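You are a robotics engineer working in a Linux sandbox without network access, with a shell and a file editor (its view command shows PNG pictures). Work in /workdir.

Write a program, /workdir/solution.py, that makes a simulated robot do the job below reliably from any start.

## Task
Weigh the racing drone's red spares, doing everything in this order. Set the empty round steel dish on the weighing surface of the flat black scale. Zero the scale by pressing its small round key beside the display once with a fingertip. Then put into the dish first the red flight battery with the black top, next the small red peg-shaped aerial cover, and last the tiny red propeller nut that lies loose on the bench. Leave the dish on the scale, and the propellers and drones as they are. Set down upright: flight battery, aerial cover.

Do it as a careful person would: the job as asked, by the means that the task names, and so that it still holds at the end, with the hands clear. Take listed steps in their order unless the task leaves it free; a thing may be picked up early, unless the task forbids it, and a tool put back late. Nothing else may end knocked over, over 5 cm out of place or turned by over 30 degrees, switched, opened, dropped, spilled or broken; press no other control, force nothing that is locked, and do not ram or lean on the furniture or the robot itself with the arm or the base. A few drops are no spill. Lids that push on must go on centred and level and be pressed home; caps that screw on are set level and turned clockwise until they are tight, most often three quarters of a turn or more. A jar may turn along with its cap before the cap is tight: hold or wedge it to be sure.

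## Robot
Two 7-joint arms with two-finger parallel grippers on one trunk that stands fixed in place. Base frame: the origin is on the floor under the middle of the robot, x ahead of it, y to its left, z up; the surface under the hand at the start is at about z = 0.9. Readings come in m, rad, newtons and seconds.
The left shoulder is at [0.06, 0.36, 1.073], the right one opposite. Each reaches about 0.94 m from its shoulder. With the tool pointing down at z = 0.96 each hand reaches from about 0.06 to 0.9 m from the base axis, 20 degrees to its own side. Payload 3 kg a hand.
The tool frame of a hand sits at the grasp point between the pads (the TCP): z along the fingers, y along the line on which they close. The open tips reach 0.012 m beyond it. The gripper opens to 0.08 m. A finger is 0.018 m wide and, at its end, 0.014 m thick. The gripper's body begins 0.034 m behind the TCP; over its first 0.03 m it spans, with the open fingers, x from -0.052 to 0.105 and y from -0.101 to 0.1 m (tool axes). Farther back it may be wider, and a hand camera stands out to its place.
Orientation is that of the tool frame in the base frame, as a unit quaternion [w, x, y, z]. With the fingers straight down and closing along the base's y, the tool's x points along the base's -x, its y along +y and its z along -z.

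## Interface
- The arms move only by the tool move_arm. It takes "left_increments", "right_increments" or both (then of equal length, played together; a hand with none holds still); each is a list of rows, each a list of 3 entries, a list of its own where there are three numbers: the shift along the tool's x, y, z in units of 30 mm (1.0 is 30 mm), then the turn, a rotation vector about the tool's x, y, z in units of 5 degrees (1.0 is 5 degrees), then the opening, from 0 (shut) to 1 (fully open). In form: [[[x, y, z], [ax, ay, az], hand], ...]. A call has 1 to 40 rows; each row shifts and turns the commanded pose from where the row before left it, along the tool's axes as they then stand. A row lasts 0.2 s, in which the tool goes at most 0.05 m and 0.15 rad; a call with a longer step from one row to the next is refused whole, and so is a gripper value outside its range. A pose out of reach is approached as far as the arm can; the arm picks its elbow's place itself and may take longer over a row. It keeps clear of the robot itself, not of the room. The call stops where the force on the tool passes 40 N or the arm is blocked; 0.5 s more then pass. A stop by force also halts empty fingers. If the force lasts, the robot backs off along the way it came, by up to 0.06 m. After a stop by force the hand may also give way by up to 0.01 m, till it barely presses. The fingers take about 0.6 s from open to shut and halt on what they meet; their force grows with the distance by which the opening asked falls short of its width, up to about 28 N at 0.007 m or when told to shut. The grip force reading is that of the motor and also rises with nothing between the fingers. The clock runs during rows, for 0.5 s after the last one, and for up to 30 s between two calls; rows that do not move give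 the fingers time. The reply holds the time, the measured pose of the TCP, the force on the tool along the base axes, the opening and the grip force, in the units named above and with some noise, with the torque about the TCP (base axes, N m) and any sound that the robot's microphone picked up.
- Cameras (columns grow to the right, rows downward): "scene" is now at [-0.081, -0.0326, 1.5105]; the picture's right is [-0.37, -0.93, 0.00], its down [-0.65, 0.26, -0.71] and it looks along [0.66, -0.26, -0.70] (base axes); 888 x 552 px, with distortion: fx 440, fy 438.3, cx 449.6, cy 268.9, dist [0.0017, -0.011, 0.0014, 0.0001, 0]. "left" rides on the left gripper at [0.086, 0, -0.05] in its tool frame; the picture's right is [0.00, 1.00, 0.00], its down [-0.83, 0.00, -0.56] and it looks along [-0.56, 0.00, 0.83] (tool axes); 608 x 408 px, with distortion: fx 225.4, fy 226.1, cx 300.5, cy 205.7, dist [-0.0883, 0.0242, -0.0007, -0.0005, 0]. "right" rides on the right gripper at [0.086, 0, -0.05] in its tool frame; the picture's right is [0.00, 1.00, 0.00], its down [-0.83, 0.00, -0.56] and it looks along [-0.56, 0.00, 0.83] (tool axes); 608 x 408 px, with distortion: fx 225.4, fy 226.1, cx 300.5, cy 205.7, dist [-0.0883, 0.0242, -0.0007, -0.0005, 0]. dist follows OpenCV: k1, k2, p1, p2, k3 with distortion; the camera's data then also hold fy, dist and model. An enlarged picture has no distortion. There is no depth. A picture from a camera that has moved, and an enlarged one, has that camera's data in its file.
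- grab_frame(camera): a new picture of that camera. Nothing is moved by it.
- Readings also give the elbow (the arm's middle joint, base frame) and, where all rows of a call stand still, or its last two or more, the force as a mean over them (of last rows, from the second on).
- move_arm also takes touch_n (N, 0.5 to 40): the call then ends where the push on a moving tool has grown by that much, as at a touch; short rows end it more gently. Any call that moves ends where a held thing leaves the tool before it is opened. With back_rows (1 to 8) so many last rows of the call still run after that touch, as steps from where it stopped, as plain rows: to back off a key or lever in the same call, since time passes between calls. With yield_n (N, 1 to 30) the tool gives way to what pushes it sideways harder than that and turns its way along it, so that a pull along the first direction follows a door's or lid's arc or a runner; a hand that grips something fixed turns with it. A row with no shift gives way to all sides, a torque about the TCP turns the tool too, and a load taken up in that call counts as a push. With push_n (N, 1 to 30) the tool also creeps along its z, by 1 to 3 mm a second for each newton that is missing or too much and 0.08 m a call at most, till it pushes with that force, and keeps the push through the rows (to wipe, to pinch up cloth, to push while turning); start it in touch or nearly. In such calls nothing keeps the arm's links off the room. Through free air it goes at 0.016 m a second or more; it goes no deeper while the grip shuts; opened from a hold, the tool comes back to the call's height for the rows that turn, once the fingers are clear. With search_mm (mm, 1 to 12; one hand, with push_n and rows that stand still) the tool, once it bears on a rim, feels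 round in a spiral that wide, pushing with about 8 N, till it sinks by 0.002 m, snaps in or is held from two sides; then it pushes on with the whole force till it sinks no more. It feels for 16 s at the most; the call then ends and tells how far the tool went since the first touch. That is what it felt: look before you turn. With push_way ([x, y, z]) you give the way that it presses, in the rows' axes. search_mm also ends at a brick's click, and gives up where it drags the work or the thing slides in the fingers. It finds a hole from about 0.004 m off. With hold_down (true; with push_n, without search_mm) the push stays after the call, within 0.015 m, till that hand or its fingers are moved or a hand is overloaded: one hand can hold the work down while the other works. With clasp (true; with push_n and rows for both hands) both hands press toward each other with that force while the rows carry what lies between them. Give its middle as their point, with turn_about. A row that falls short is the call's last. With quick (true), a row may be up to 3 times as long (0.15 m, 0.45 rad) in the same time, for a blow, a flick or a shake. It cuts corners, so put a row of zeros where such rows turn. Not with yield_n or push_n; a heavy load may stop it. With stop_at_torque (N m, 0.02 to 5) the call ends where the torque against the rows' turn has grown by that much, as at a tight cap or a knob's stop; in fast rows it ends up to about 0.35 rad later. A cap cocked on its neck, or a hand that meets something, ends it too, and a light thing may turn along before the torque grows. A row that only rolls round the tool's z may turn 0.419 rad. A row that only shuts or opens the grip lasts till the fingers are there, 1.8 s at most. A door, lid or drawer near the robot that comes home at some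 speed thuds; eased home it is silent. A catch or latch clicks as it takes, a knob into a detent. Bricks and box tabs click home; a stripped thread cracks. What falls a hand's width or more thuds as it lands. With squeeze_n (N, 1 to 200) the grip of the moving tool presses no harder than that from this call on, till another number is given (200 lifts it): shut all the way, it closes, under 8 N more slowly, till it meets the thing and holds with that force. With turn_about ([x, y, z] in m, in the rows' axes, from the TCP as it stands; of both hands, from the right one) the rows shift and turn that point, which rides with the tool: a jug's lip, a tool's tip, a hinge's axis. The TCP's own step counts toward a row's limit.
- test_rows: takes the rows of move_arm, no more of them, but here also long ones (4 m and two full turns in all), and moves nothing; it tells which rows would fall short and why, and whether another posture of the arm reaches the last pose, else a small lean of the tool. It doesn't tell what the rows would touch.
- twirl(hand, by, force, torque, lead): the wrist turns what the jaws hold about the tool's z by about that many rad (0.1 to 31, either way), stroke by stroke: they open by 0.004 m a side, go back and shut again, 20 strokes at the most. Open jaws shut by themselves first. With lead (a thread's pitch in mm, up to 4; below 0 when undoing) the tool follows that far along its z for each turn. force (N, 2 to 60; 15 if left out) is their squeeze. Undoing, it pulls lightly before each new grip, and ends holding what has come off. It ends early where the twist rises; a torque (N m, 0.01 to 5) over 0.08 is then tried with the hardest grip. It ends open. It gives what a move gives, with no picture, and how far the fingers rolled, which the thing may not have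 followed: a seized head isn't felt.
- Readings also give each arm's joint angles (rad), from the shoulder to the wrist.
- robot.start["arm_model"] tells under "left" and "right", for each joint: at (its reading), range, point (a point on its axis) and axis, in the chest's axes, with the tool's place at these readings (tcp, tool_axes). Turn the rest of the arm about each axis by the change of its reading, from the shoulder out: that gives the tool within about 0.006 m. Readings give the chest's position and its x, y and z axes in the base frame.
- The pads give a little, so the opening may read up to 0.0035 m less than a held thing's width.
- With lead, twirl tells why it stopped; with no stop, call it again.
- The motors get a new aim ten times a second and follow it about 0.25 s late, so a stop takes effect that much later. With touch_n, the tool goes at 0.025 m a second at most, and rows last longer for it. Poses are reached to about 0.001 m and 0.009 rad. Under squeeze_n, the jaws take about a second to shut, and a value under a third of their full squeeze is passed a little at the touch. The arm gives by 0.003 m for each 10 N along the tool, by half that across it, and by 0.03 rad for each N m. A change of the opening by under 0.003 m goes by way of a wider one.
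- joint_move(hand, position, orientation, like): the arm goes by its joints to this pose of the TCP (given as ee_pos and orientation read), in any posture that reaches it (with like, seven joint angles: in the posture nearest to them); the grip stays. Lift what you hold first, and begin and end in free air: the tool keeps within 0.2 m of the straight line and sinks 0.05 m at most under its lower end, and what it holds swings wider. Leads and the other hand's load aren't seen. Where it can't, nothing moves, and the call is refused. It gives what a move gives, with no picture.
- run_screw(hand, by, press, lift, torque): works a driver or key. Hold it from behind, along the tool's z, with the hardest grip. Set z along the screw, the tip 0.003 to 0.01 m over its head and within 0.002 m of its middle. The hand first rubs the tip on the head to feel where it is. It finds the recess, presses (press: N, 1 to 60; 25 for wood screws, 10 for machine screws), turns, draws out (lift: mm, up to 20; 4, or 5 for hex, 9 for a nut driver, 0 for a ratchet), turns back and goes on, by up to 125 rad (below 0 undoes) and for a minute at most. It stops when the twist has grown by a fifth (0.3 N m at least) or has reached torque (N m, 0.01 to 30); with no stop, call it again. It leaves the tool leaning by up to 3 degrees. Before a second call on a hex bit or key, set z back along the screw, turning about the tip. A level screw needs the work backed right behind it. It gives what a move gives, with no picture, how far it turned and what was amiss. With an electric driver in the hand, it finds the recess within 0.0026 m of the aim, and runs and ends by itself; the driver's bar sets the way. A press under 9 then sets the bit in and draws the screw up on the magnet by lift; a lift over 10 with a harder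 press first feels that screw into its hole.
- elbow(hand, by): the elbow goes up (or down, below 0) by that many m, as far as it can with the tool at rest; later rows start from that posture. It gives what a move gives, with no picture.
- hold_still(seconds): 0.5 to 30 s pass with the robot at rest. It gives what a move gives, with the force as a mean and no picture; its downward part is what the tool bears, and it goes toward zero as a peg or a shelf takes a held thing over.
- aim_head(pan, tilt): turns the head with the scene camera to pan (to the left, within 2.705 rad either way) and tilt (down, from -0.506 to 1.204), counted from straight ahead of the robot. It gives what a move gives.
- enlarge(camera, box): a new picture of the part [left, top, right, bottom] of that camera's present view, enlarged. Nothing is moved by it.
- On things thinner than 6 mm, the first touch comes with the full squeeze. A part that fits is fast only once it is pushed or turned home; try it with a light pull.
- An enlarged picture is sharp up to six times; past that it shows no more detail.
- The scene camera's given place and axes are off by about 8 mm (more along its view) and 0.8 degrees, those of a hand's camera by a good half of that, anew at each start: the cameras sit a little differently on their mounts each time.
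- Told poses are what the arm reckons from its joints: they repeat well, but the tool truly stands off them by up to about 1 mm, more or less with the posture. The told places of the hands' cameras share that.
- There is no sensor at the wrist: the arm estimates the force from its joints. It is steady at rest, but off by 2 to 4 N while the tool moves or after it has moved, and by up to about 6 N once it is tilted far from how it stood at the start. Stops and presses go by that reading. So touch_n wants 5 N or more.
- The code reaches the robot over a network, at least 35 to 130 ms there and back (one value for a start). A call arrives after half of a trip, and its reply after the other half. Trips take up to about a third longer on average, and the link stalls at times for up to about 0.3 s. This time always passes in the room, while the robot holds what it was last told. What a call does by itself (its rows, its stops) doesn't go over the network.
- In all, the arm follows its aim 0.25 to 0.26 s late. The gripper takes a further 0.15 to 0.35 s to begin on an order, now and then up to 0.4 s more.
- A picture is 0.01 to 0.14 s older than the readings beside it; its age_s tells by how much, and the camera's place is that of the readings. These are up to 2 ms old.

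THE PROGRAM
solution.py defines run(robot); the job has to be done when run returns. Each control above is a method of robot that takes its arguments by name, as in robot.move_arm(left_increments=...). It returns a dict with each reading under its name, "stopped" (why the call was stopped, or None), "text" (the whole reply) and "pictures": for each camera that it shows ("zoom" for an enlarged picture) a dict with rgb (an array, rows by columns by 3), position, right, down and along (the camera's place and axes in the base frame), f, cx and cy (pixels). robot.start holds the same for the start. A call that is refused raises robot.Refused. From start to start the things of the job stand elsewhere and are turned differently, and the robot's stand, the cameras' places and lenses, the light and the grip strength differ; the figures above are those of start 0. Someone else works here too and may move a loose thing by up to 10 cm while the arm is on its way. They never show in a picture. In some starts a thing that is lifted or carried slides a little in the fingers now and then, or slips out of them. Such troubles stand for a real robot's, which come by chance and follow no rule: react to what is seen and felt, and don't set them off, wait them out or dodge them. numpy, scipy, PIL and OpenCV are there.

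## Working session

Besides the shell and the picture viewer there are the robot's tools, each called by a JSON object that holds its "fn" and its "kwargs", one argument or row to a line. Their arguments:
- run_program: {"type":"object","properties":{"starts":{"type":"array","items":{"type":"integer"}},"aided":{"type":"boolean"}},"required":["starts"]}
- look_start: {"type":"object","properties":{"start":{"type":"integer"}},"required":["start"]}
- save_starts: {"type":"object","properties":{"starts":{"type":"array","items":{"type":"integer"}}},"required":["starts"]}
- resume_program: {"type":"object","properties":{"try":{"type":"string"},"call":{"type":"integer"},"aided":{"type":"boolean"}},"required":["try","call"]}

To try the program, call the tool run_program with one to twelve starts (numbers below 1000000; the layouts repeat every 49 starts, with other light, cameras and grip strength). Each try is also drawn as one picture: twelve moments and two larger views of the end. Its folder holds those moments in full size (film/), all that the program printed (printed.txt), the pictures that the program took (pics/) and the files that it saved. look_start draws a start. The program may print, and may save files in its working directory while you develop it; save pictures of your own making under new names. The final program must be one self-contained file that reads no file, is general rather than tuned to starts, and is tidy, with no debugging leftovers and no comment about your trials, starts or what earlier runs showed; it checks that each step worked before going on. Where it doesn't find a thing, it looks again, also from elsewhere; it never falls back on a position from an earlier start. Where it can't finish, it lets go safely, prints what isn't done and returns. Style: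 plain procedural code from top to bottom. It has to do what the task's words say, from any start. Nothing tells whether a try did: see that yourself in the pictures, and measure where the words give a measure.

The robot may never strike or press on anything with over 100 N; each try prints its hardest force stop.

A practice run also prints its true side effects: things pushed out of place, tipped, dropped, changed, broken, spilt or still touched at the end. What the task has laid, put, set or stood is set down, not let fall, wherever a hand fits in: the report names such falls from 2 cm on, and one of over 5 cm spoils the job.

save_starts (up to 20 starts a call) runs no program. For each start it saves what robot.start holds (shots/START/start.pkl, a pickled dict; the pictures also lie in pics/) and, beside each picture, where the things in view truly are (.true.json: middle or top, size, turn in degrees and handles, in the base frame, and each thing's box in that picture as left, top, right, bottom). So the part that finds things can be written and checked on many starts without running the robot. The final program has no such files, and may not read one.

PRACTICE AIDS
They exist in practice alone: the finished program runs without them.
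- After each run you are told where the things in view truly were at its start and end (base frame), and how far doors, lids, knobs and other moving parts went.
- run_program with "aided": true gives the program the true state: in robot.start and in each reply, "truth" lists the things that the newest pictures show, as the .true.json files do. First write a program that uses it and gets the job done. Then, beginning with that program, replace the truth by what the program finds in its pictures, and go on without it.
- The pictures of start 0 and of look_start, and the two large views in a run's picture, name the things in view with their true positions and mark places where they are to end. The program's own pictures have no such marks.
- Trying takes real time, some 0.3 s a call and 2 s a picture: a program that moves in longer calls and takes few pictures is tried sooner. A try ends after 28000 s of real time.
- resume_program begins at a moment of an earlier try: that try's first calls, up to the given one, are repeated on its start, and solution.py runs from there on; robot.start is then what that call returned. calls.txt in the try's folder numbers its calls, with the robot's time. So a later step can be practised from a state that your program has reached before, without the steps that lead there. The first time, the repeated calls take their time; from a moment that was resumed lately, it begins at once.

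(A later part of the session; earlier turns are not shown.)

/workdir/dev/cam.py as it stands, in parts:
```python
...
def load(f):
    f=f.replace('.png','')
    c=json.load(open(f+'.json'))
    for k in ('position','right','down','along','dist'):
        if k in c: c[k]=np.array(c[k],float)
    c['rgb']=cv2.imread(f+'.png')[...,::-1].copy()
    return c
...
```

View /workdir/start0/pics/000_scene.png

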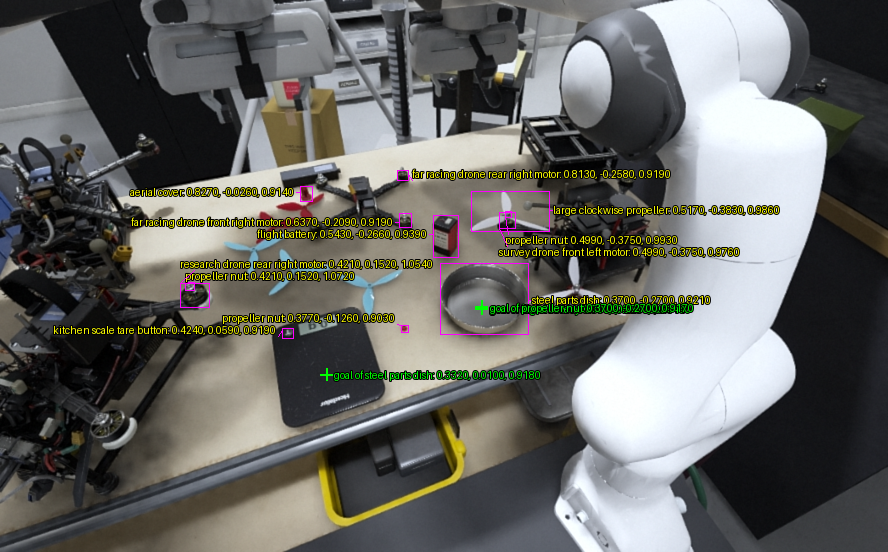

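```bash
cd /workdir && cat > dev/data.py <<'E'
import pickle,cv2,numpy as np
def data(s): return pickle.load(open(f'runs/011_start{s}/data.pkl','rb'))
def mont(ims,cols,w,out):
    ims=[cv2.resize(i,(w,int(w*i.shape[0]/i.shape[1])),interpolation=cv2.INTER_AREA if w<i.shape[1] else cv2.INTER_CUBIC) for i in ims]
    ims=[i if i.ndim==3 else np.dstack([i]*3) for i in ims]
    H=max(i.shape[0] for i in ims);ims=[np.pad(i,((0,H-i.shape[0]),(0,0),(0,0))) for i in ims]
    while len(ims)%cols: ims.append(ims[0]*0)
    cv2.imwrite(out,np.vstack([np.hstack(ims[i:i+cols]) for i in range(0,len(ims),cols)])[...,::-1])
E
python -c "
import sys;sys.path.insert(0,'dev')
from data import *
D=data(3);print([(i,t,c) for i,(t,c,p,T) in enumerate(D)])
for k,v in D[-1][3].items():print(k,v)
mont([d[2]['rgb'] for d in D[:16]],4,480,'tmp/a.png')
mont([d[2]['rgb'] for d in D[16:]],4,480,'tmp/b.png')
"
```

```text
[(0, 'head', 'scene'), (1, 'headzoom', 'scene'), (2, 'survey', 'left'), (3, 'survey', 'left'), (4, 'survey', 'left'), (5, 'survey', 'left'), (6, 'survey', 'left'), (7, 'survey', 'left'), (8, 'survey', 'left'), (9, 'survey', 'right'), (10, 'survey', 'right'), (11, 'survey', 'right'), (12, 'survey', 'right'), (13, 'survey', 'right'), (14, 'survey', 'right'), (15, 'survey', 'right'), (16, 'aerial cover high', 'right'), (17, 'aerial cover mid', 'right'), (18, 'aerial cover midzoom', 'right'), (19, 'aerial cover low', 'right'), (20, 'flight battery high', 'right'), (21, 'flight battery mid', 'right'), (22, 'flight battery midzoom', 'right'), (23, 'flight battery low', 'right'), (24, 'kitchen scale tare button high', 'right'), (25, 'kitchen scale tare button mid', 'right'), (26, 'kitchen scale tare button midzoom', 'right'), (27, 'kitchen scale tare button low', 'right'), (28, 'propeller nut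 high', 'right'), (29, 'propeller nut mid', 'right'), (30, 'propeller nut midzoom', 'right'), (31, 'propeller nut low', 'right'), (32, 'steel parts dish high', 'right'), (33, 'steel parts dish mid', 'right'), (34, 'steel parts dish midzoom', 'right'), (35, 'steel parts dish low', 'right')]
steel parts dish {'name': 'steel parts dish', 'centre': [0.419, -0.131, 0.921], 'size': [0.15, 0.146, 0.042], 'yaw': 171.0, 'tilt': 0, 'foot_top_z': [0.9, 0.942]}
kitchen scale pan {'name': 'kitchen scale pan', 'top': [0.432, 0.11, 0.918], 'size': [0.126, 0.11], 'yaw': 90.0}
kitchen scale tare button {'name': 'kitchen scale tare button', 'centre': [0.524, 0.158, 0.919], 'handles': [[0.524, 0.158, 0.921]], 'moves': 'slides', 'axis': [0.0, 0.0, -1.0], 'now': -0.0, 'shut_open': [0.0, 0.002]}
flight battery {'name': 'flight battery', 'centre': [0.653, -0.2, 0.939], 'size': [0.039, 0.042, 0.079], 'yaw': 148.0, 'tilt': 0, 'foot_top_z': [0.9, 0.979]}
dish {'name': 'dish', 'top': [0.419, -0.131, 0.914], 'size': [0.094, 0.094], 'yaw': 171.0}
aerial cover {'name': 'aerial cover', 'centre': [0.927, 0.073, 0.914], 'size': [0.026, 0.026, 0.029], 'yaw': -90.0, 'tilt': 0, 'foot_top_z': [0.9, 0.929]}
propeller nut {'name': 'propeller nut', 'centre': [0.477, -0.026, 0.903], 'size': [0.012, 0.01, 0.007], 'yaw': -90.0, 'tilt': 0, 'foot_top_z': [0.9, 0.907]}
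research drone front left motor {'name': 'research drone front left motor', 'centre': [0.48, 0.562, 1.054], 'handles': [[0.48, 0.562, 1.053]], 'moves': 'turns', 'axis': [0.0, 0.0, 1.0], 'pivot': [0.48, 0.562, 1.043], 'now': -0.0, 'shut_open': [0.0, 360.0]}
research drone front right motor {'name': 'research drone front right motor', 'centre': [0.35, 0.333, 1.054], 'handles': [[0.35, 0.333, 1.053]], 'moves': 'turns', 'axis': [0.0, 0.0, 1.0], 'pivot': [0.35, 0.333, 1.043], 'now': -0.0, 'shut_open': [0.0, 360.0]}
usb plug {'name': 'usb plug', 'centre': [0.375, 0.486, 1.017], 'size': [0.018, 0.01, 0.046], 'yaw': -122.0, 'tilt': 92, 'foot_top_z': [1.011, 1.023]}
usb cable {'name': 'usb cable', 'centre': [0.337, 0.445, 1.006], 'corners': [[0.349, 0.418, 0.978], [0.338, 0.484, 1.016], [0.328, 0.483, 1.012], [0.344, 0.418, 1.006]], 'top_z': 1.016}
research drone rear right motor {'name': 'research drone rear right motor', 'centre': [0.521, 0.251, 1.054], 'handles': [[0.521, 0.251, 1.053]], 'moves': 'turns', 'axis': [0.0, 0.0, 1.0], 'pivot': [0.521, 0.251, 1.043], 'now': -0.0, 'shut_open': [0.0, 360.0]}
research drone {'name': 'research drone', 'centre': [0.499, 0.407, 1.032], 'size': [0.349, 0.354, 0.263], 'yaw': -90.0, 'tilt': 0, 'foot_top_z': [0.9, 1.163]}
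kitchen scale {'name': 'kitchen scale', 'centre': [0.45, 0.11, 0.909], 'size': [0.15, 0.19, 0.018], 'yaw': 90.0, 'tilt': 0, 'foot_top_z': [0.9, 0.918]}
medium clockwise propeller {'name': 'medium clockwise propeller', 'centre': [0.606, 0.016, 0.904], 'size': [0.11, 0.126, 0.007], 'yaw': 44.0, 'tilt': 0, 'foot_top_z': [0.9, 0.907]}
medium anticlockwise propeller {'name': 'medium anticlockwise propeller', 'centre': [0.683, 0.113, 0.904], 'size': [0.11, 0.126, 0.007], 'yaw': -105.0, 'tilt': 0, 'foot_top_z': [0.9, 0.907]}
second research drone front right motor {'name': 'second research drone front right motor', 'centre': [0.755, 0.352, 1.052], 'handles': [[0.755, 0.352, 1.051]], 'moves': 'turns', 'axis': [0.0, 0.0, 1.0], 'pivot': [0.755, 0.352, 1.041], 'now': -0.0, 'shut_open': [0.0, 360.0]}
research drone rear left motor {'name': 'research drone rear left motor', 'centre': [0.645, 0.472, 1.054], 'handles': [[0.645, 0.472, 1.053]], 'moves': 'turns', 'axis': [0.0, 0.0, 1.0], 'pivot': [0.645, 0.472, 1.043], 'now': -0.0, 'shut_open': [0.0, 360.0]}
far racing drone front left motor {'name': 'far racing drone front left motor', 'centre': [0.789, 0.07, 0.919], 'handles': [[0.789, 0.07, 0.918]], 'moves': 'turns', 'axis': [0.0, 0.0, 1.0], 'pivot': [0.789, 0.07, 0.909], 'now': -0.0, 'shut_open': [0.0, 360.0]}
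small anticlockwise propeller {'name': 'small anticlockwise propeller', 'centre': [0.841, 0.138, 0.904], 'size': [0.099, 0.111, 0.007], 'yaw': -97.0, 'tilt': 0, 'foot_top_z': [0.9, 0.907]}
large anticlockwise propeller {'name': 'large anticlockwise propeller', 'centre': [0.372, -0.303, 0.986], 'size': [0.128, 0.146, 0.007], 'yaw': -150.0, 'tilt': 0, 'foot_top_z': [0.982, 0.99]}
survey drone front right motor {'name': 'survey drone front right motor', 'centre': [0.389, -0.293, 0.976], 'handles': [[0.389, -0.293, 0.975]], 'moves': 'turns', 'axis': [0.0, 0.0, 1.0], 'pivot': [0.389, -0.293, 0.966], 'now': 0.0, 'shut_open': [0.0, 360.0]}
survey drone {'name': 'survey drone', 'centre': [0.511, -0.429, 1.004], 'size': [0.342, 0.279, 0.209], 'yaw': -90.0, 'tilt': 0, 'foot_top_z': [0.9, 1.109]}
large clockwise propeller {'name': 'large clockwise propeller', 'centre': [0.616, -0.283, 0.986], 'size': [0.128, 0.146, 0.007], 'yaw': -22.0, 'tilt': 0, 'foot_top_z': [0.982, 0.989]}
survey drone front left motor {'name': 'survey drone front left motor', 'centre': [0.598, -0.275, 0.976], 'handles': [[0.598, -0.275, 0.975]], 'moves': 'turns', 'axis': [0.0, 0.0, 1.0], 'pivot': [0.598, -0.275, 0.966], 'now': 0.0, 'shut_open': [0.0, 360.0]}
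far racing drone front right motor {'name': 'far racing drone front right motor', 'centre': [0.737, -0.109, 0.919], 'handles': [[0.737, -0.109, 0.918]], 'moves': 'turns', 'axis': [0.0, 0.0, 1.0], 'pivot': [0.737, -0.109, 0.909], 'now': -0.0, 'shut_open': [0.0, 360.0]}
racing drone {'name': 'racing drone', 'centre': [0.844, -0.044, 0.936], 'size': [0.26, 0.245, 0.073], 'yaw': -90.0, 'tilt': 0, 'foot_top_z': [0.9, 0.973]}
far racing drone rear right motor {'name': 'far racing drone rear right motor', 'centre': [0.913, -0.158, 0.919], 'handles': [[0.913, -0.158, 0.918]], 'moves': 'turns', 'axis': [0.0, 0.0, 1.0], 'pivot': [0.913, -0.158, 0.909], 'now': -0.0, 'shut_open': [0.0, 360.0]}
small clockwise propeller {'name': 'small clockwise propeller', 'centre': [0.891, 0.096, 0.904], 'size': [0.099, 0.111, 0.007], 'yaw': 65.0, 'tilt': 0, 'foot_top_z': [0.9, 0.907]}
far racing drone rear left motor {'name': 'far racing drone rear left motor', 'centre': [0.951, 0.03, 0.919], 'handles': [[0.951, 0.03, 0.918]], 'moves': 'turns', 'axis': [0.0, 0.0, 1.0], 'pivot': [0.951, 0.03, 0.909], 'now': -0.0, 'shut_open': [0.0, 360.0]}
old battery {'name': 'old battery', 'centre': [0.995, 0.047, 0.914], 'size': [0.14, 0.041, 0.028], 'yaw': -90.0, 'tilt': 0, 'foot_top_z': [0.9, 0.928]}
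```

View /workdir/tmp/a.png

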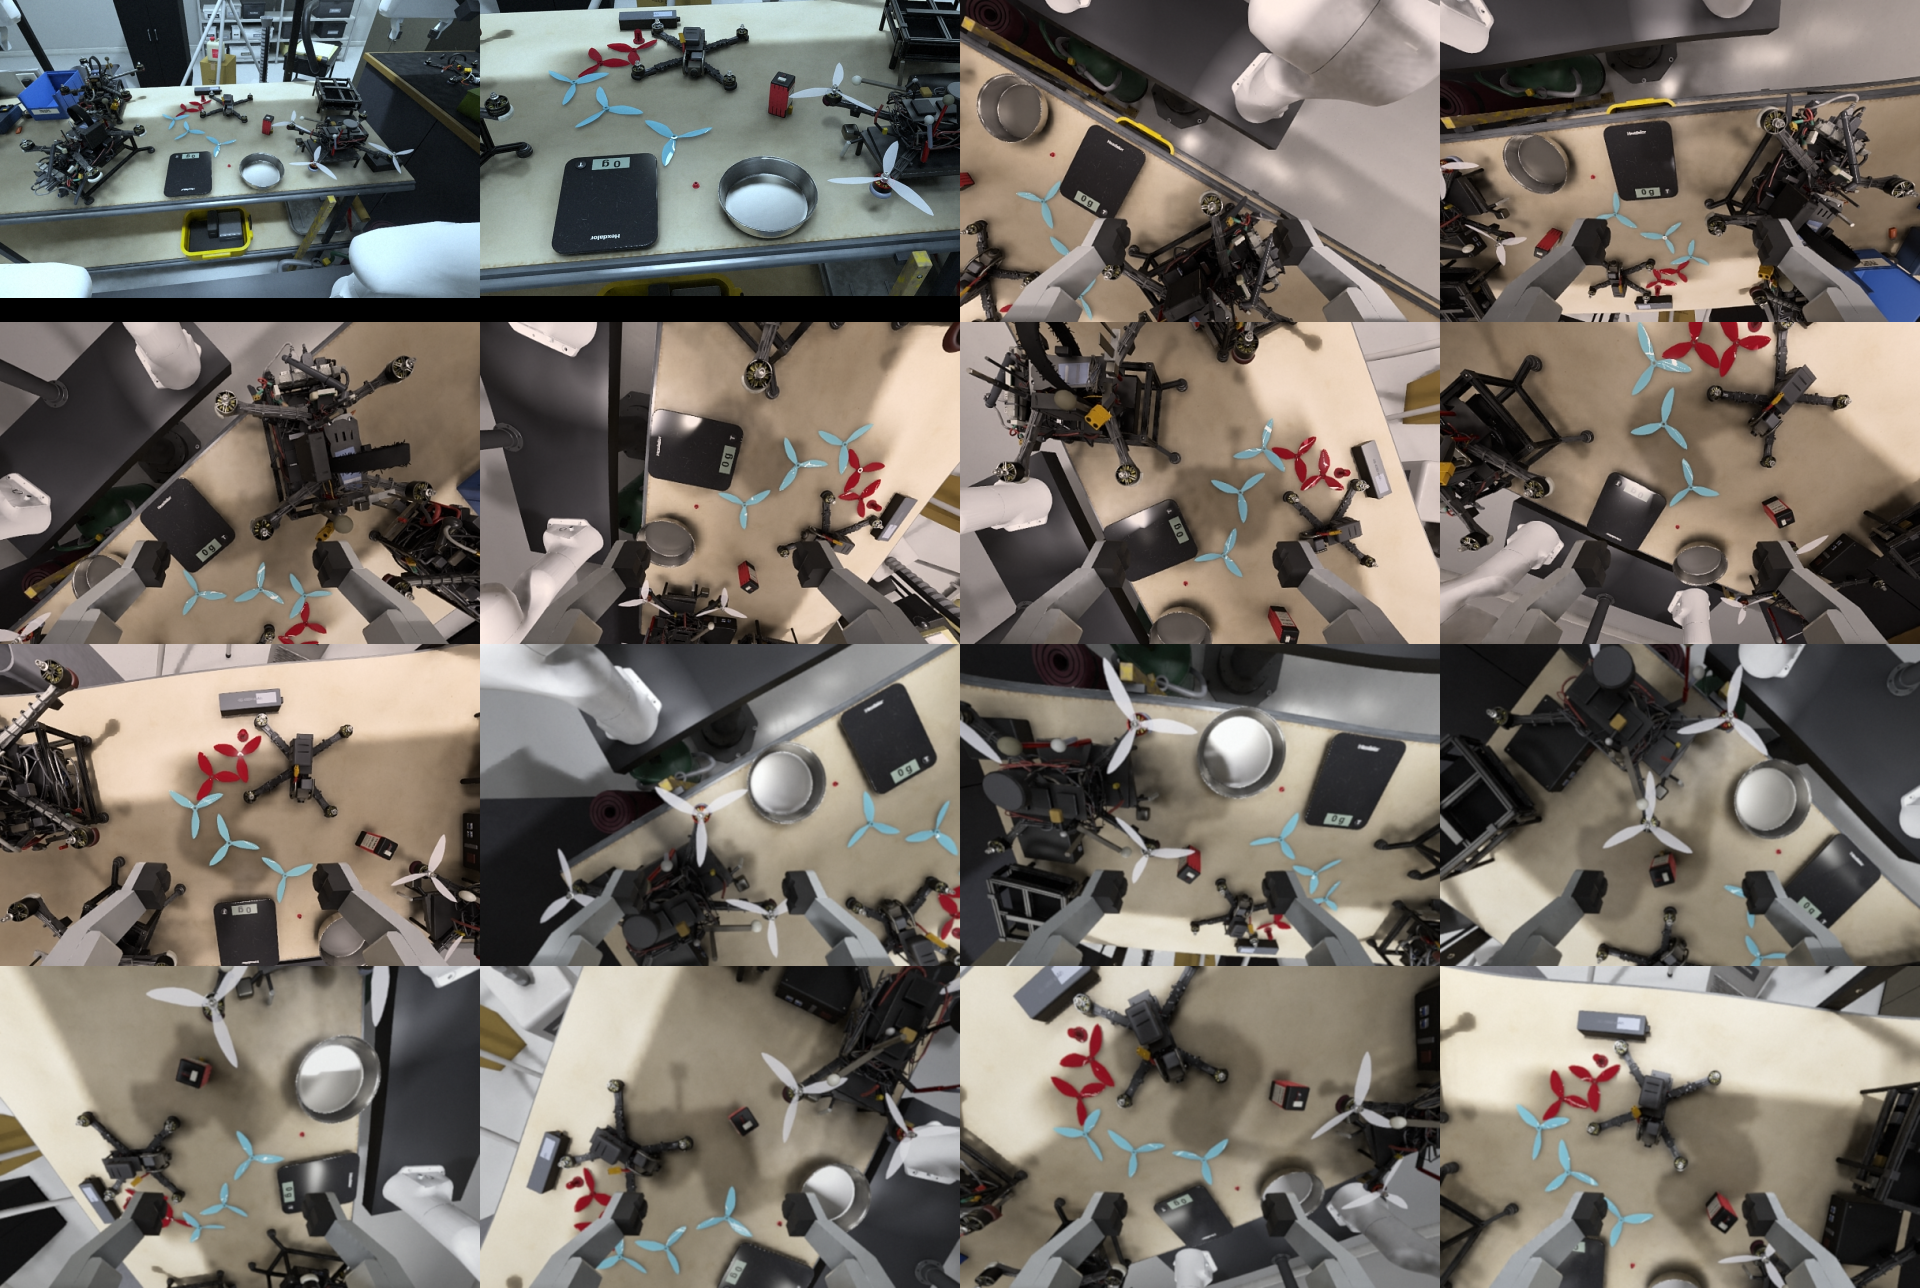

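View /workdir/tmp/b.png

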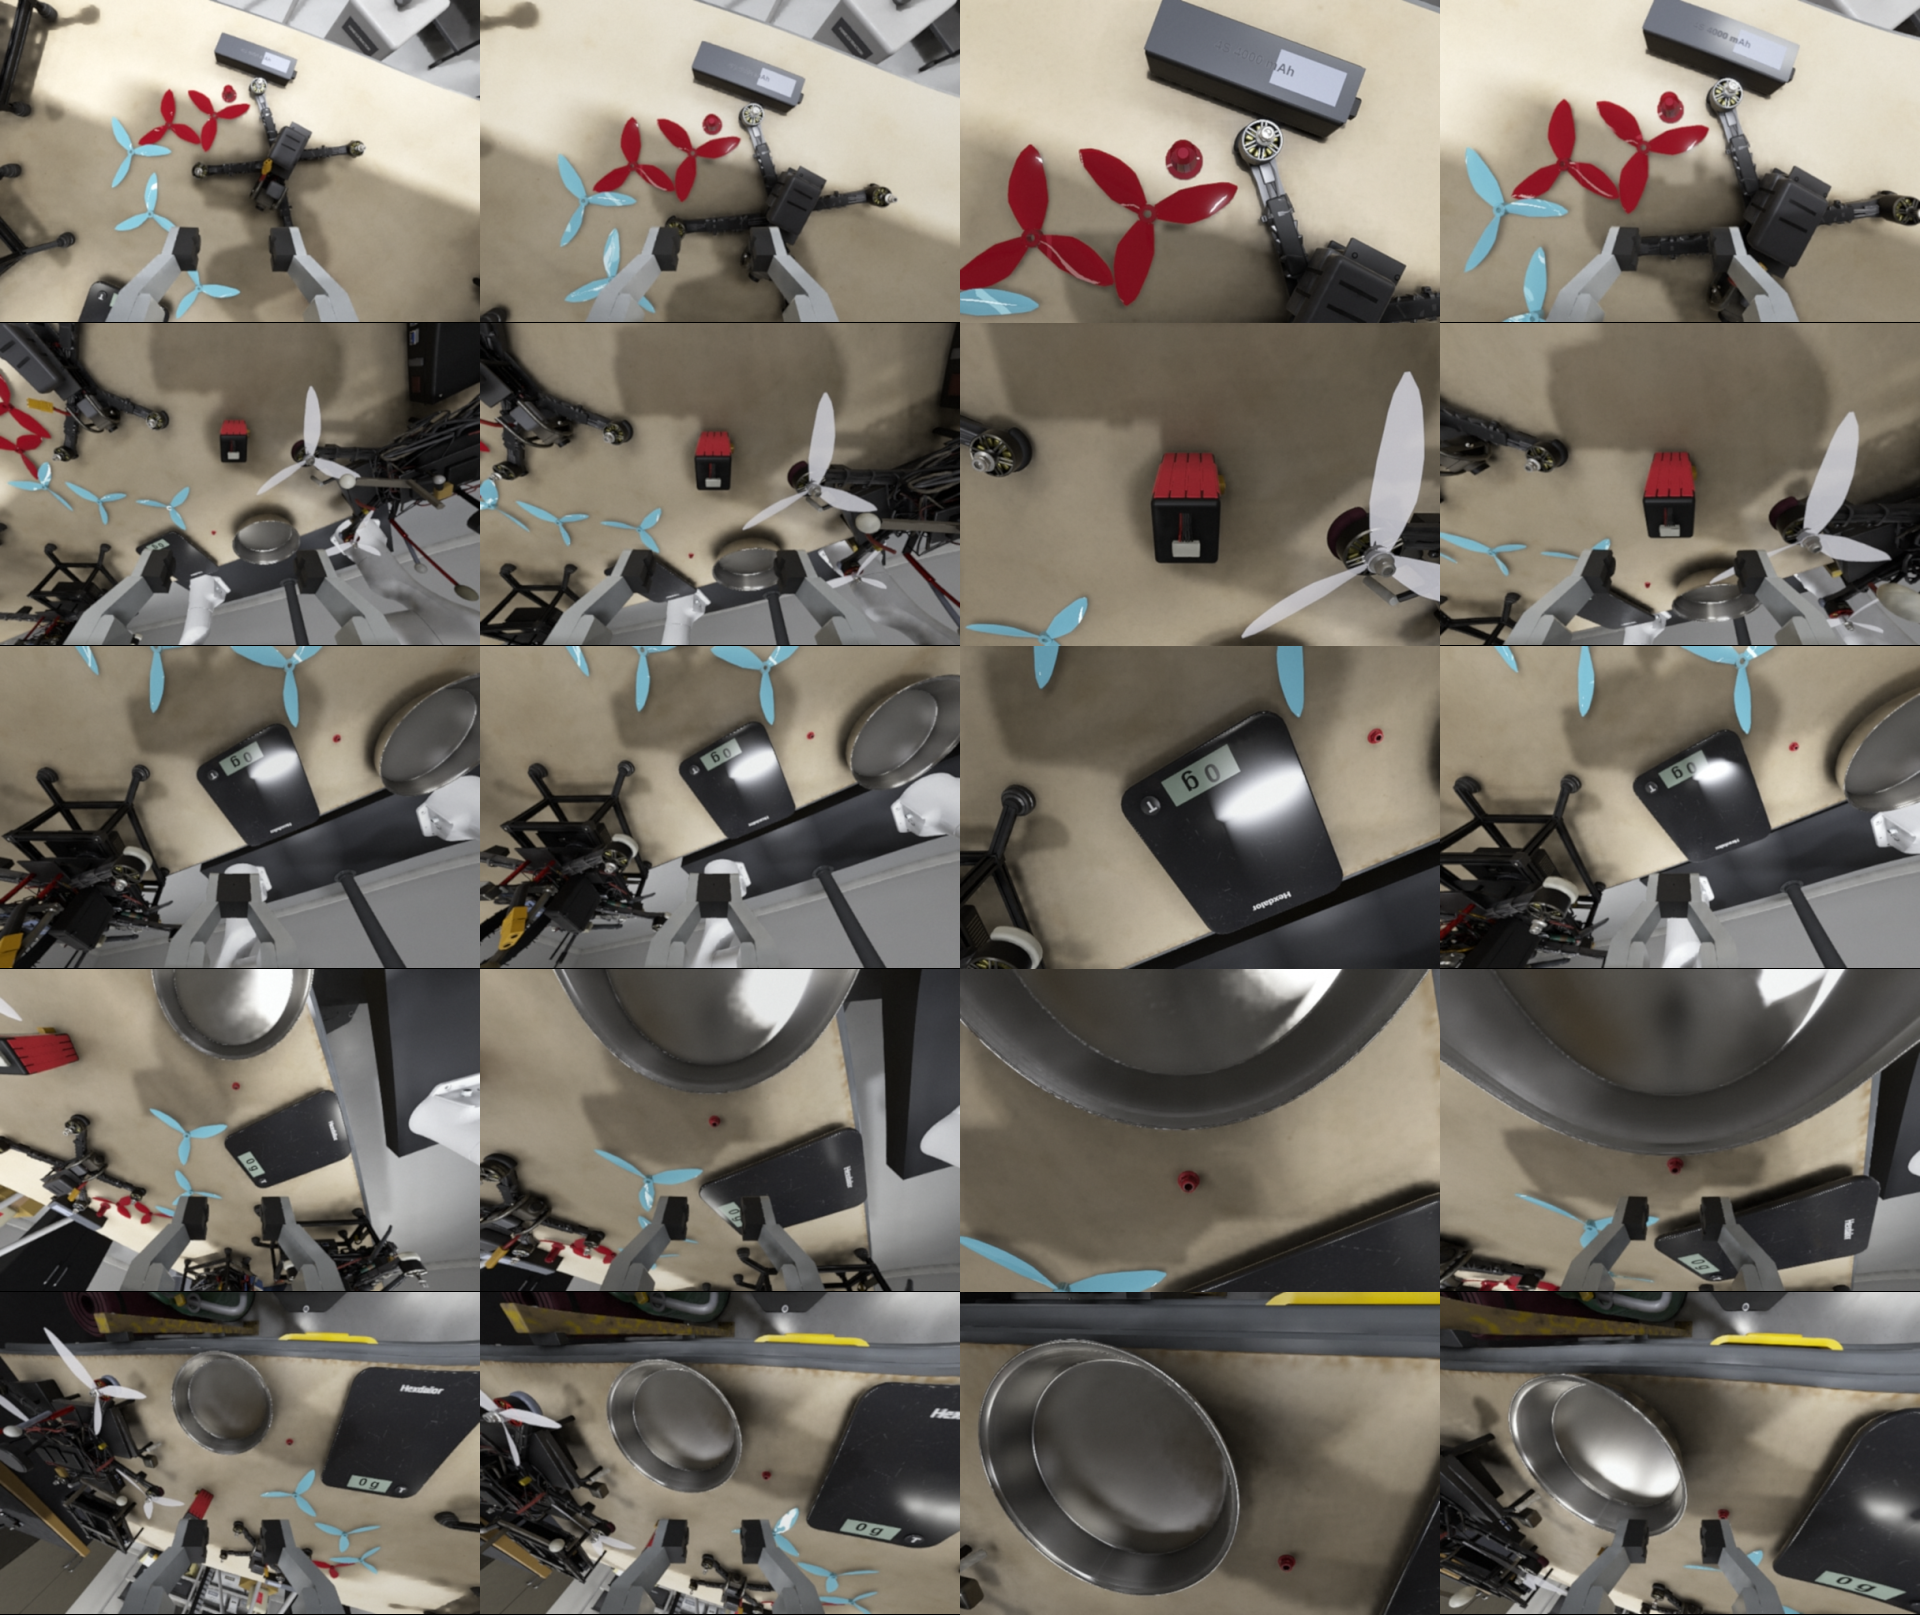

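```bash
cd /workdir && cat > dev/v1.py <<'E'
import itertools
import cv2
import numpy as np
from scipy.optimize import least_squares
from scipy.spatial.transform import Rotation as Rot
BENCH=.9
MOUNT={c:np.zeros(6) for c in('scene','left','right')}
def unit(v): return v/np.maximum(np.linalg.norm(v,axis=-1,keepdims=True),1e-9)
def dot(a,b): return (a*b).sum(-1,keepdims=True)
def make_view(camera,pic):
    K=np.array([[pic['f'],0,pic['cx']],[0,pic.get('fy',pic['f']),pic['cy']],[0,0,1.]])
    rgb=np.asarray(pic['rgb'],np.uint8)
    rgb=cv2.undistort(rgb,K,np.array(pic.get('dist',np.zeros(5)),float))
    v=dict(camera=camera,K=K,rgb=rgb,told=(np.array(pic['position'],float),np.column_stack([pic['right'],pic['down'],pic['along']])))
    mount(v);return v
def mount(v):
    p,A=v['told'];e=MOUNT[v['camera']]
    v['eye']=p+A@e[:3];v['P']=v['K']@(A@Rot.from_rotvec(e[3:]).as_matrix()).T
def project(v,X):
    u=(X-v['eye'])@v['P'].T
    return u[...,:2]/np.maximum(u[...,2:],1e-3)
def rays(v,uv): return unit(np.c_[uv,np.ones(len(uv))]@np.linalg.inv(v['P']).T)
def onz(v,uv,z):
    d=rays(v,uv);return v['eye']+d*(z-v['eye'][2])/d[:,2:]
def plane(v,z): return v['P']@np.column_stack([[1,0,0],[0,1,0],[0,0,z]-v['eye']])
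def features(v,rect=True,ct=.015):
    g=cv2.cvtColor(v['rgb'],cv2.COLOR_RGB2GRAY);g=(255*(g/255.)**.7).astype(np.uint8)
    H=np.eye(3);m=None
    if rect:
        H=plane(v,BENCH+.02)@np.array([[.0012,0,.15],[0,.0012,-.55],[0,0,1]])
        m=cv2.warpPerspective(np.ones_like(g),H,(800,920),flags=cv2.WARP_INVERSE_MAP);m=cv2.erode(m,np.ones((15,15)))
        g=cv2.warpPerspective(g,H,(800,920),flags=cv2.WARP_INVERSE_MAP|cv2.INTER_CUBIC,borderMode=cv2.BORDER_REPLICATE)
    k,d=cv2.SIFT_create(contrastThreshold=ct,enable_precise_upscale=True).detectAndCompute(g,m)
    uv=cv2.perspectiveTransform(np.array([[p.pt for p in k]]),H)[0];ok=np.array([p.size for p in k])<14
    return uv[ok],np.sqrt(d/d.sum(1,keepdims=True))[ok]
def calibrate(views,**kw):
    F=[features(v,**kw) for v in views];I=[];UV=[]
    for i,j in itertools.combinations(range(len(views)),2):
        for a,b in cv2.BFMatcher().knnMatch(F[i][1],F[j][1],k=2):
            if a.distance<.75*b.distance and np.linalg.norm(views[i]['eye']-views[j]['eye'])>.02:I.append((i,j));UV.append(([*F[i][0][a.queryIdx],1],[*F[j][0][a.trainIdx],1]))
    I,UV=np.array(I),np.array(UV)
    def misses(x):
        MOUNT.update(zip(MOUNT,x.reshape(3,6)))
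        for v in views:mount(v)
        d=unit(np.einsum('nkij,nkj->nki',np.linalg.inv([v['P'] for v in views])[I],UV));e=np.array([v['eye'] for v in views])[I]
        t=e[:,1]-e[:,0]
        return np.r_[225*dot(np.cross(d[:,0],d[:,1]),t)[:,0]/np.linalg.norm(np.cross(t[:,None],d),axis=(1,2)),x/.02]
    x=np.zeros(18)
    for th in(8,1.5,.8):
        ok=abs(misses(x)[:-18])<th;I,UV=I[ok],UV[ok]
        r=least_squares(misses,x,loss='soft_l1',f_scale=.3,x_scale=.005);x=r.x
    misses(x)
    print('n',len(I),'head',sum(views[i]['camera']=='scene' for i in I[:,0]),'rms %.2f'%r.fun.std(),np.round(x*1000,1))
if __name__=='__main__':
    from data import *
    import time
    np.set_printoptions(precision=1,suppress=True,linewidth=220)
    for s in(3,5,10,25,6,17):
        D=data(s)
        for rect in(False,True):
            for c in MOUNT:MOUNT[c]=np.zeros(6)
            V=[make_view(c,p) for t,c,p,T in D[:16]];t=time.time();calibrate(V,rect=rect)
            E={c:[] for c in MOUNT}
            for v in V:
                X=np.array(D[15][3]['propeller nut']['centre']);u=project(v,X).round().astype(int);r=14 if v['K'][0,0]>600 else 7
                if u.min()<r or u[0]>v['rgb'].shape[1]-r-1 or u[1]>v['rgb'].shape[0]-r-1:continue
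                c=v['rgb'][u[1]-r:u[1]+r+1,u[0]-r:u[0]+r+1]+8.;w=np.log(c[...,0]/c[...,1]);w=np.clip(w-np.median(w)-.2,0,.4)
                if w.sum()<1:continue
                m=cv2.moments(w);E[v['camera']].append((onz(v,[u-r+[m['m10']/m['m00'],m['m01']/m['m00']]],.9025)[0]-X)[:2]*1000)
            print(s,rect,'%.1fs'%(time.time()-t),*[(c,np.mean(e,0),np.std(e,0)) for c,e in E.items()])
E
python dev/v1.py
```

```text
n 1050 head 189 rms 0.32 [ 0.5  1.7 -8.1  2.6 16.6 -2.2 -1.8  2.1  7.3  1.2 -2.5 -4.4  2.2 -4.1 -0.9 -3.  -4.4 -4.1]
3 False 2.6s ('scene', array([-1.8, -0.7]), array([0.2, 0.1])) ('left', array([0.1, 0.6]), array([0.9, 0.4])) ('right', array([ 1., -3.]), array([1.2, 0.3]))
n 1699 head 350 rms 0.28 [ 4.5  3.4 -8.2  4.  12.6 -0.6 -1.9  2.4  6.6  2.  -2.2 -4.7  2.2 -4.1 -1.1 -3.1 -4.8 -4.1]
3 True 5.3s ('scene', array([-2.5, -1.1]), array([0.2, 0.1])) ('left', array([0.1, 0.4]), array([0.8, 0.4])) ('right', array([ 0.9, -2.9]), array([1.1, 0.4]))
n 1406 head 237 rms 0.30 [ 5.9 -1.7 -1.3 -1.4  5.2 -8.4 -3.3 -1.3  4.8  3.3 -5.3 -1.8  1.9 -0.  -1.5  4.   1.1 -4.1]
5 False 2.9s ('scene', array([-1. , -0.6]), array([0.3, 0.2])) ('left', array([0.2, 0.3]), array([0.3, 0.6])) ('right', array([ 1.3, -1.9]), array([0.4, 0.4]))
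n 2072 head 403 rms 0.28 [  3.7  -1.4  -0.2  -0.6   7.5 -10.4  -3.6  -1.    4.6   4.   -4.9  -1.8   1.7   0.1  -2.1   4.2   1.6  -4.5]
5 True 6.4s ('scene', array([-0.4, -0.3]), array([0.3, 0.2])) ('left', array([0.2, 0.3]), array([0.3, 0.5])) ('right', array([ 1. , -1.8]), array([0.4, 0.4]))
n 1418 head 228 rms 0.32 [  1.2  -7.8   0.6 -20.4   0.8   4.4   2.7  -0.3   0.1  -1.2   1.1   0.7  -0.4   1.2   2.4  -0.9  -2.5  17.4]
10 False 2.9s ('scene', array([0.6, 1.7]), array([0.1, 0.2])) ('left', array([0.7, 1.6]), array([0.3, 0.2])) ('right', array([0.8, 0.9]), array([0.4, 0.5]))
n 1720 head 313 rms 0.28 [ -0.4  -5.7   2.1 -18.2   3.2   5.7   2.5  -1.7   0.3  -4.    1.3   0.    0.3   0.6   2.6  -2.3  -3.6  17.2]
10 True 4.4s ('scene', array([0.4, 1.7]), array([0.1, 0.2])) ('left', array([0.6, 1.5]), array([0.2, 0.5])) ('right', array([0.8, 0.9]), array([0.4, 0.4]))
n 1276 head 285 rms 0.30 [-4.   0.8  6.1  3.5 -5.3  0.9 -1.4 -1.   6.9 -1.2  5.   6.9  1.5 -0.1 -3.2 -3.9 -5.8 -2.9]
25 False 2.9s ('scene', array([-2.4, -0.7]), array([0.1, 0.2])) ('left', array([0.2, 1.3]), array([1. , 0.5])) ('right', array([ 0.9, -2.5]), array([1.3, 0.6]))
n 1753 head 358 rms 0.27 [-3.1  1.5  7.3  4.2 -6.4  1.2 -0.9 -0.8  6.5 -0.7  4.4  7.3  1.5  0.2 -3.8 -3.2 -6.1 -3. ]
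25 True 6.4s ('scene', array([-2.5, -0.6]), array([0.1, 0.2])) ('left', array([0.2, 1.2]), array([1. , 0.5])) ('right', array([ 0.8, -2.4]), array([1.2, 0.6]))
n 1428 head 251 rms 0.33 [ -7.2  -3.9 -14.9  -1.5  -9.8   9.    0.6  -0.1  -6.    0.1  -1.3 -10.6  -2.7   1.2  -4.4  -2.5   5.9  -1.2]
6 False 4.6s ('scene', array([-3.4,  0.9]), array([0.4, 0.1])) ('left', array([-1.8,  0.9]), array([0.2, 0.2])) ('right', array([-1.2, -0.7]), array([1. , 0.7]))
n 1882 head 379 rms 0.28 [ -6.5  -8.5 -17.3  -6.4 -10.2   8.3   1.   -0.8  -5.9  -1.3  -1.9 -10.7  -3.    1.6  -4.7  -1.7   6.7  -1.5]
6 True 7.5s ('scene', array([-3. ,  0.1]), array([0.4, 0.1])) ('left', array([-1.9,  0.8]), array([0.2, 0.2])) ('right', array([-1.4, -0.7]), array([0.9, 0.6]))
n 1252 head 200 rms 0.32 [  4.9   2.1  -5.9 -22.3   4.9  -9.9   1.   -3.9   8.8  -1.3   1.7  13.9   2.8   1.9  -4.   -0.8  -9.3   5.4]
17 False 5.1s ('scene', array([-2.9, -0.6]), array([0.1, 0.1])) ('left', array([-1. ,  0.9]), array([0.5, 0.3])) ('right', array([-1.5, -2. ]), array([0.7, 0.1]))
n 1887 head 295 rms 0.28 [  3.5   1.4  -7.  -22.9   5.9 -11.4   1.4  -4.2   8.6  -1.5   0.9  13.5   2.6   2.1  -3.9  -0.4  -8.8   5.2]
17 True 6.4s ('scene', array([-2.9, -0.2]), array([0.1, 0.1])) ('left', array([-0.9,  0.7]), array([0.5, 0.3])) ('right', array([-1.5, -2.1]), array([0.7, 0.1]))
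```

```bash
cd /workdir && cat > dev/t1.py <<'E'
from v1 import *
from data import *
np.set_printoptions(precision=2,suppress=True,linewidth=220)
for s in(3,5,10,25,6,17):
    D=data(s)
    for c in MOUNT:MOUNT[c]=np.zeros(6)
    V=[make_view(c,p) for t,c,p,T in D[:16]];calibrate(V,rect=False);pickle.dump(dict(MOUNT),open(f'tmp/mount{s}.pkl','wb'))
    for i in(28,29,30,31,33,35):
        v=make_view(D[i][1],D[i][2]);X=np.array(D[i][3]['propeller nut']['centre']);u=project(v,X).round().astype(int);r=22
        if u.min()<r or u[0]>v['rgb'].shape[1]-r-1 or u[1]>v['rgb'].shape[0]-r-1:continue
        c=v['rgb'][u[1]-r:u[1]+r+1,u[0]-r:u[0]+r+1]+8.;w=np.log(c[...,0]/c[...,1]);w=np.clip(w-np.median(w)-.2,0,.4)
        if w.sum()<1:continue
        m=cv2.moments(w);print((onz(v,[u-r+[m['m10']/m['m00'],m['m01']/m['m00']]],.9025)[0]-X)[:2]*1000,end=' ')
    print()
    pan=np.array(D[15][3]['kitchen scale pan']['top'])
    for i in(1,5,8,12,15):
        v=V[i];b=cv2.blur(v['rgb'],(3,3));o=[]
        for nm,X in(('bench',(.12,-.17,-.018)),('b2',(.2,.09,-.018)),('sun',(.56,.09,-.018)),('scale',(0,0,0)),('disp',(.092,-.024,0)),('cover',(.495,-.036,.009))):
            u=project(v,pan+X).round().astype(int)
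            if u.min()>0 and u[0]<b.shape[1] and u[1]<b.shape[0]:o.append(f'{nm}{b[u[1],u[0]]}')
        print('  ',v['camera'],*o,'finger',b[370,140] if i>1 else '')
E
python dev/t1.py
```

```text
n 1050 head 189 rms 0.32 [ 0.5  1.7 -8.1  2.6 16.6 -2.2 -1.8  2.1  7.3  1.2 -2.5 -4.4  2.2 -4.1 -0.9 -3.  -4.4 -4.1]
[ 0.04 -2.92] [-0.01 -2.51] [-0.08 -2.12] [-0.15 -2.59] [-1.13 -0.84] [-0.69 -0.8 ] 
   scene bench[141 153 143] b2[116 126 117] sun[193 215 210] scale[34 40 46] disp[127 162 166] cover[94 27 40] finger 
   left bench[177 153 128] b2[158 136 114] sun[239 215 192] scale[35 32 32] disp[117 121 107] cover[144  34  40] finger [111 104 100]
   left bench[181 156 131] b2[118 100  81] sun[238 215 193] scale[48 43 44] disp[189 185 175] cover[174  44  57] finger [127 119 116]
   right bench[136 125 106] b2[140 130 110] sun[76 77 78] scale[71 71 71] disp[150 164 154] cover[129  91  92] finger [79 81 82]
   right bench[176 165 145] b2[153 142 121] sun[237 229 210] disp[163 177 166] cover[156  35  45] finger [125 128 129]
n 1406 head 237 rms 0.30 [ 5.9 -1.7 -1.3 -1.4  5.2 -8.4 -3.3 -1.3  4.8  3.3 -5.3 -1.8  1.9 -0.  -1.5  4.   1.1 -4.1]
[ 0.54 -2.24] [ 0.48 -2.09] [ 0.6  -1.58] [ 0.51 -1.74] [-0.04 -0.49] [ 0.36 -0.29] 
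   scene bench[203 186 156] b2[173 160 131] sun[255 244 216] scale[51 48 49] disp[186 200 182] cover[154  45  53] finger 
   left bench[197 179 148] b2[130 116  94] sun[251 237 210] scale[52 51 50] disp[181 192 172] cover[174  72  76] finger [102  99  92]
   left bench[183 166 138] b2[112  99  79] sun[255 249 224] disp[160 171 153] cover[189  60  76] finger [135 133 126]
   right bench[182 167 141] b2[159 146 119] sun[29 26 23] scale[47 46 46] disp[182 192 176] cover[95 37 37] finger [96 96 91]
   right bench[189 174 149] b2[141 142 139] sun[231 219 193] cover[145  31  40] finger [141 142 139]
n 1418 head 228 rms 0.32 [  1.2  -7.8   0.6 -20.4   0.8   4.4   2.7  -0.3   0.1  -1.2   1.1   0.7  -0.4   1.2   2.4  -0.9  -2.5  17.4]
[-0.67  1.07] [-0.56  0.97] [-0.4   1.33] [-0.06  1.44] [-0.33  1.29] 
   scene bench[180 164 141] b2[152 137 117] sun[220 207 187] scale[43 41 42] disp[163 174 161] cover[136  36  45] finger 
   left bench[181 171 154] b2[104  98  86] sun[220 219 208] scale[43 45 51] disp[160 181 175] cover[193 156 161] finger [110 114 119]
   left bench[182 173 157] b2[106  98  86] sun[229 228 221] disp[164 184 178] cover[154  55  74] finger [126 131 137]
   right bench[203 187 160] b2[170 155 130] sun[39 35 32] scale[55 54 55] disp[197 204 191] cover[142  33  41] finger [87 85 82]
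   right bench[212 197 170] b2[151 151 151] sun[242 230 205] cover[159  37  50] finger [151 151 151]
n 1276 head 285 rms 0.30 [-4.   0.8  6.1  3.5 -5.3  0.9 -1.4 -1.   6.9 -1.2  5.   6.9  1.5 -0.1 -3.2 -3.9 -5.8 -2.9]
[-0.57 -2.63] [-0.56 -2.34] [-0.43 -2.1 ] [-0.66 -1.88] [-0.88 -1.57] [-1.02 -1.34] 
   scene bench[172 169 152] b2[146 141 126] sun[228 227 212] scale[44 46 51] disp[172 192 189] cover[116  35  46] finger 
   left bench[185 180 162] b2[126 121 107] sun[234 235 228] scale[41 42 47] disp[163 185 179] cover[150  61  67] finger [110 115 119]
   left bench[74 77 81] b2[129 123 107] sun[255 255 251] scale[53 56 62] disp[186 210 205] cover[189  68  86] finger [153 161 167]
   right bench[146 141 125] b2[158 152 136] sun[ 92  97 101] scale[128 128 134] disp[174 193 189] cover[152  76  78] finger [69 73 77]
   right bench[197 193 178] b2[168 162 146] sun[232 233 224] disp[179 200 196] cover[164  47  60] finger [125 132 137]
n 1428 head 251 rms 0.33 [ -7.2  -3.9 -14.9  -1.5  -9.8   9.    0.6  -0.1  -6.    0.1  -1.3 -10.6  -2.7   1.2  -4.4  -2.5   5.9  -1.2]
[-2.62 -0.94] [-2.05 -1.22] [-2.02 -0.81] [-1.78  0.25] [-3.    0.08] [-2.72 -0.05] 
   scene bench[208 193 175] b2[185 168 152] sun[245 233 218] scale[53 52 55] disp[217 221 218] cover[140  44  55] finger 
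   left bench[220 209 189] b2[165 155 137] sun[255 255 254] scale[55 55 60] disp[201 222 218] cover[158  65  71] finger [146 139 133]
   left bench[166 171 180] b2[173 163 148] sun[254 255 253] scale[230 232 239] disp[188 208 204] cover[181  51  70] finger [173 175 179]
   right bench[190 179 164] b2[167 156 139] sun[147 143 137] scale[49 49 53] disp[173 186 180] cover[159  84  83] finger [85 85 85]
   right bench[199 188 167] b2[166 170 177] sun[243 237 222] disp[171 188 180] cover[171  50  69] finger [178 177 178]
n 1252 head 200 rms 0.32 [  4.9   2.1  -5.9 -22.3   4.9  -9.9   1.   -3.9   8.8  -1.3   1.7  13.9   2.8   1.9  -4.   -0.8  -9.3   5.4]
[-2.54 -1.99] [-2.37 -2.08] [-2.32 -1.78] [-1.84 -1.92] [-2.42 -0.19] [-1.76  0.07] 
   scene bench[182 166 140] b2[156 141 117] sun[230 217 193] scale[42 41 41] disp[165 177 162] cover[113  38  42] finger 
   left bench[203 188 161] b2[141 128 108] sun[255 250 233] scale[53 53 54] disp[154 167 153] cover[161  61  63] finger [128 127 120]
   left bench[71 70 69] b2[162 149 127] sun[249 242 228] disp[173 188 174] cover[190  64  79] finger [151 153 154]
   right bench[168 168 147] b2[187 190 168] sun[79 85 86] scale[55 61 64] disp[206 237 233] cover[167 177 175] finger [83 92 94]
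   right bench[212 219 199] b2[217 239 250] sun[254 254 254] disp[189 223 216] cover[171  59  68] finger [145 158 165]
```

```bash
cd /workdir && cat > dev/t2.py <<'E'
from v1 import *
from data import *
import time,sys
np.set_printoptions(precision=2,suppress=True,linewidth=220)
def grid(v):
    h,w=v['rgb'].shape[:2];return np.mgrid[:h,:w][::-1].reshape(2,-1).T
def balance(V):
    for cam in MOUNT:
        px=[]
        for v in V:
            if v['camera']==cam:
                X=onz(v,grid(v)[::17],BENCH);c=v['rgb'].reshape(-1,3)[::17].astype(float)
                px.append(c[(abs(X[:,0]-.6)<.25)&(abs(X[:,1])<.3)&(c[:,1]>110)&(c[:,1]<215)])
        px=np.vstack(px);g=np.median((px[:,1:2]+[14,0,-21])/px,0)
        for v in V:
            if v['camera']==cam:v['gain']=g
def ramp(x,a,b): return np.clip((x-a)/(b-a),0,1)
def classes(v,gap=.08):
    c=cv2.GaussianBlur(v['rgb'].astype(np.float32),(0,0),.7)*v['gain'].astype(np.float32);r,g,b=cv2.split(c);v['col']=c
    v['bench']=(r-b>17)&(r-b<55)&(abs(g-(r+b)/2-3)<9)&(g>55)
    m=np.ones(r.shape,np.uint8)
    if v['camera']!='scene':
        p,A=v['told'];R=A@np.array([[0,1,0],[-.829,0,-.559],[-.559,0,.829]]);tcp=p-R@[.086,0,-.05]
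        for s in(-1,1):
            X=np.array([(x*w,s*(gap/2+y),z) for z,w,t in((.014,.012,.018),(-.034,.016,.036)) for x in(-1,1) for y in(-.003,t)])
            cv2.fillConvexPoly(m,cv2.convexHull(project(v,tcp+X@R.T).astype(np.int32)),0)
    v['seen']=m
def load(s,n=16):
    D=data(s);MOUNT.update(pickle.load(open(f'tmp/mount{s}.pkl','rb')))
    V=[make_view(c,p) for t,c,p,T in D[:n]];balance(V)
    for v in V:classes(v)
    return D,V
def sweep(v,others,Z):
    h,w=v['seen'].shape;C=np.empty((len(Z),h,w),np.float32)
    for k,z in enumerate(Z):
        Hi=np.linalg.inv(plane(v,z));cs=[]
        for o in others:
            g=cv2.warpPerspective(o['g'],plane(o,z)@Hi,(w,h),flags=cv2.WARP_INVERSE_MAP|cv2.INTER_LINEAR,borderValue=-9)
            d=g-v['g'];m=cv2.blur(d,(7,7));cs.append(np.minimum(np.sqrt(abs(cv2.blur(d*d,(7,7))-.8*m*m)),.3))
        cs=np.sort(cs,0);C[k]=cs[0]+cs[1]+.5*cs[2]+.25*cs[3]
    k=C.argmin(0);best=C.min(0)
    second=np.where(abs(np.arange(len(Z))[:,None,None]-k)>5,C,9).min(0)
    return Z[k],best/second
if __name__=='__main__':
  s=int(sys.argv[1]);D,V=load(s);H=V[2:]
  for v in H:v['g']=np.where(v['seen'],np.log(v['col'].mean(2)+25),-9).astype(np.float32)
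  t=time.time();Z=np.arange(.9,1.17,.003);ims=[]
  for v in H:
    o=sorted([o for o in H if o is not v and o['camera']==v['camera']],key=lambda o:np.linalg.norm(o['eye']-v['eye']))[:4]
    print(v['eye'],[round(np.linalg.norm(a['eye']-v['eye']),2) for a in o])
    v['z'],v['q']=sweep(v,o,Z);ok=(v['q']<.85)&~v['bench']&(v['seen']>0)
    im=v['rgb']//2;im[v['bench']]+=60;im[v['seen']==0]//=3;im[ok]=cv2.applyColorMap(((v['z']-.9)/.27*255).astype(np.uint8),cv2.COLORMAP_TURBO)[...,::-1][ok];ims.append(im)
  print(time.time()-t);mont(ims,4,480,'tmp/a.png');pickle.dump(V,open(f'tmp/V{s}.pkl','wb'))
E
python dev/t2.py 25
```

```text
[0.29 0.27 1.31] [np.float64(0.07), np.float64(0.15), np.float64(0.21), np.float64(0.34)]
[0.3  0.21 1.29] [np.float64(0.07), np.float64(0.15), np.float64(0.18), np.float64(0.32)]
[0.43 0.28 1.31] [np.float64(0.1), np.float64(0.15), np.float64(0.15), np.float64(0.2)]
[0.48 0.2  1.29] [np.float64(0.1), np.float64(0.14), np.float64(0.18), np.float64(0.21)]
[0.62 0.22 1.31] [np.float64(0.14), np.float64(0.14), np.float64(0.2), np.float64(0.22)]
[0.72 0.12 1.29] [np.float64(0.08), np.float64(0.14), np.float64(0.25), np.float64(0.33)]
[0.8  0.1  1.31] [np.float64(0.08), np.float64(0.22), np.float64(0.33), np.float64(0.41)]
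[ 0.38 -0.26  1.27] [np.float64(0.05), np.float64(0.15), np.float64(0.21), np.float64(0.33)]
[ 0.4  -0.21  1.25] [np.float64(0.05), np.float64(0.15), np.float64(0.19), np.float64(0.31)]
[ 0.53 -0.27  1.27] [np.float64(0.09), np.float64(0.15), np.float64(0.15), np.float64(0.19)]
[ 0.58 -0.2   1.25] [np.float64(0.09), np.float64(0.12), np.float64(0.19), np.float64(0.21)]
[ 0.7  -0.19  1.27] [np.float64(0.12), np.float64(0.13), np.float64(0.16), np.float64(0.19)]
[ 0.78 -0.09  1.25] [np.float64(0.05), np.float64(0.13), np.float64(0.23), np.float64(0.31)]
[ 0.83 -0.1   1.27] [np.float64(0.05), np.float64(0.16), np.float64(0.27), np.float64(0.35)]
48.805898904800415/workdir/dev/t2.py:43: RuntimeWarning: invalid value encountered in divide
  return Z[k],best/second
```

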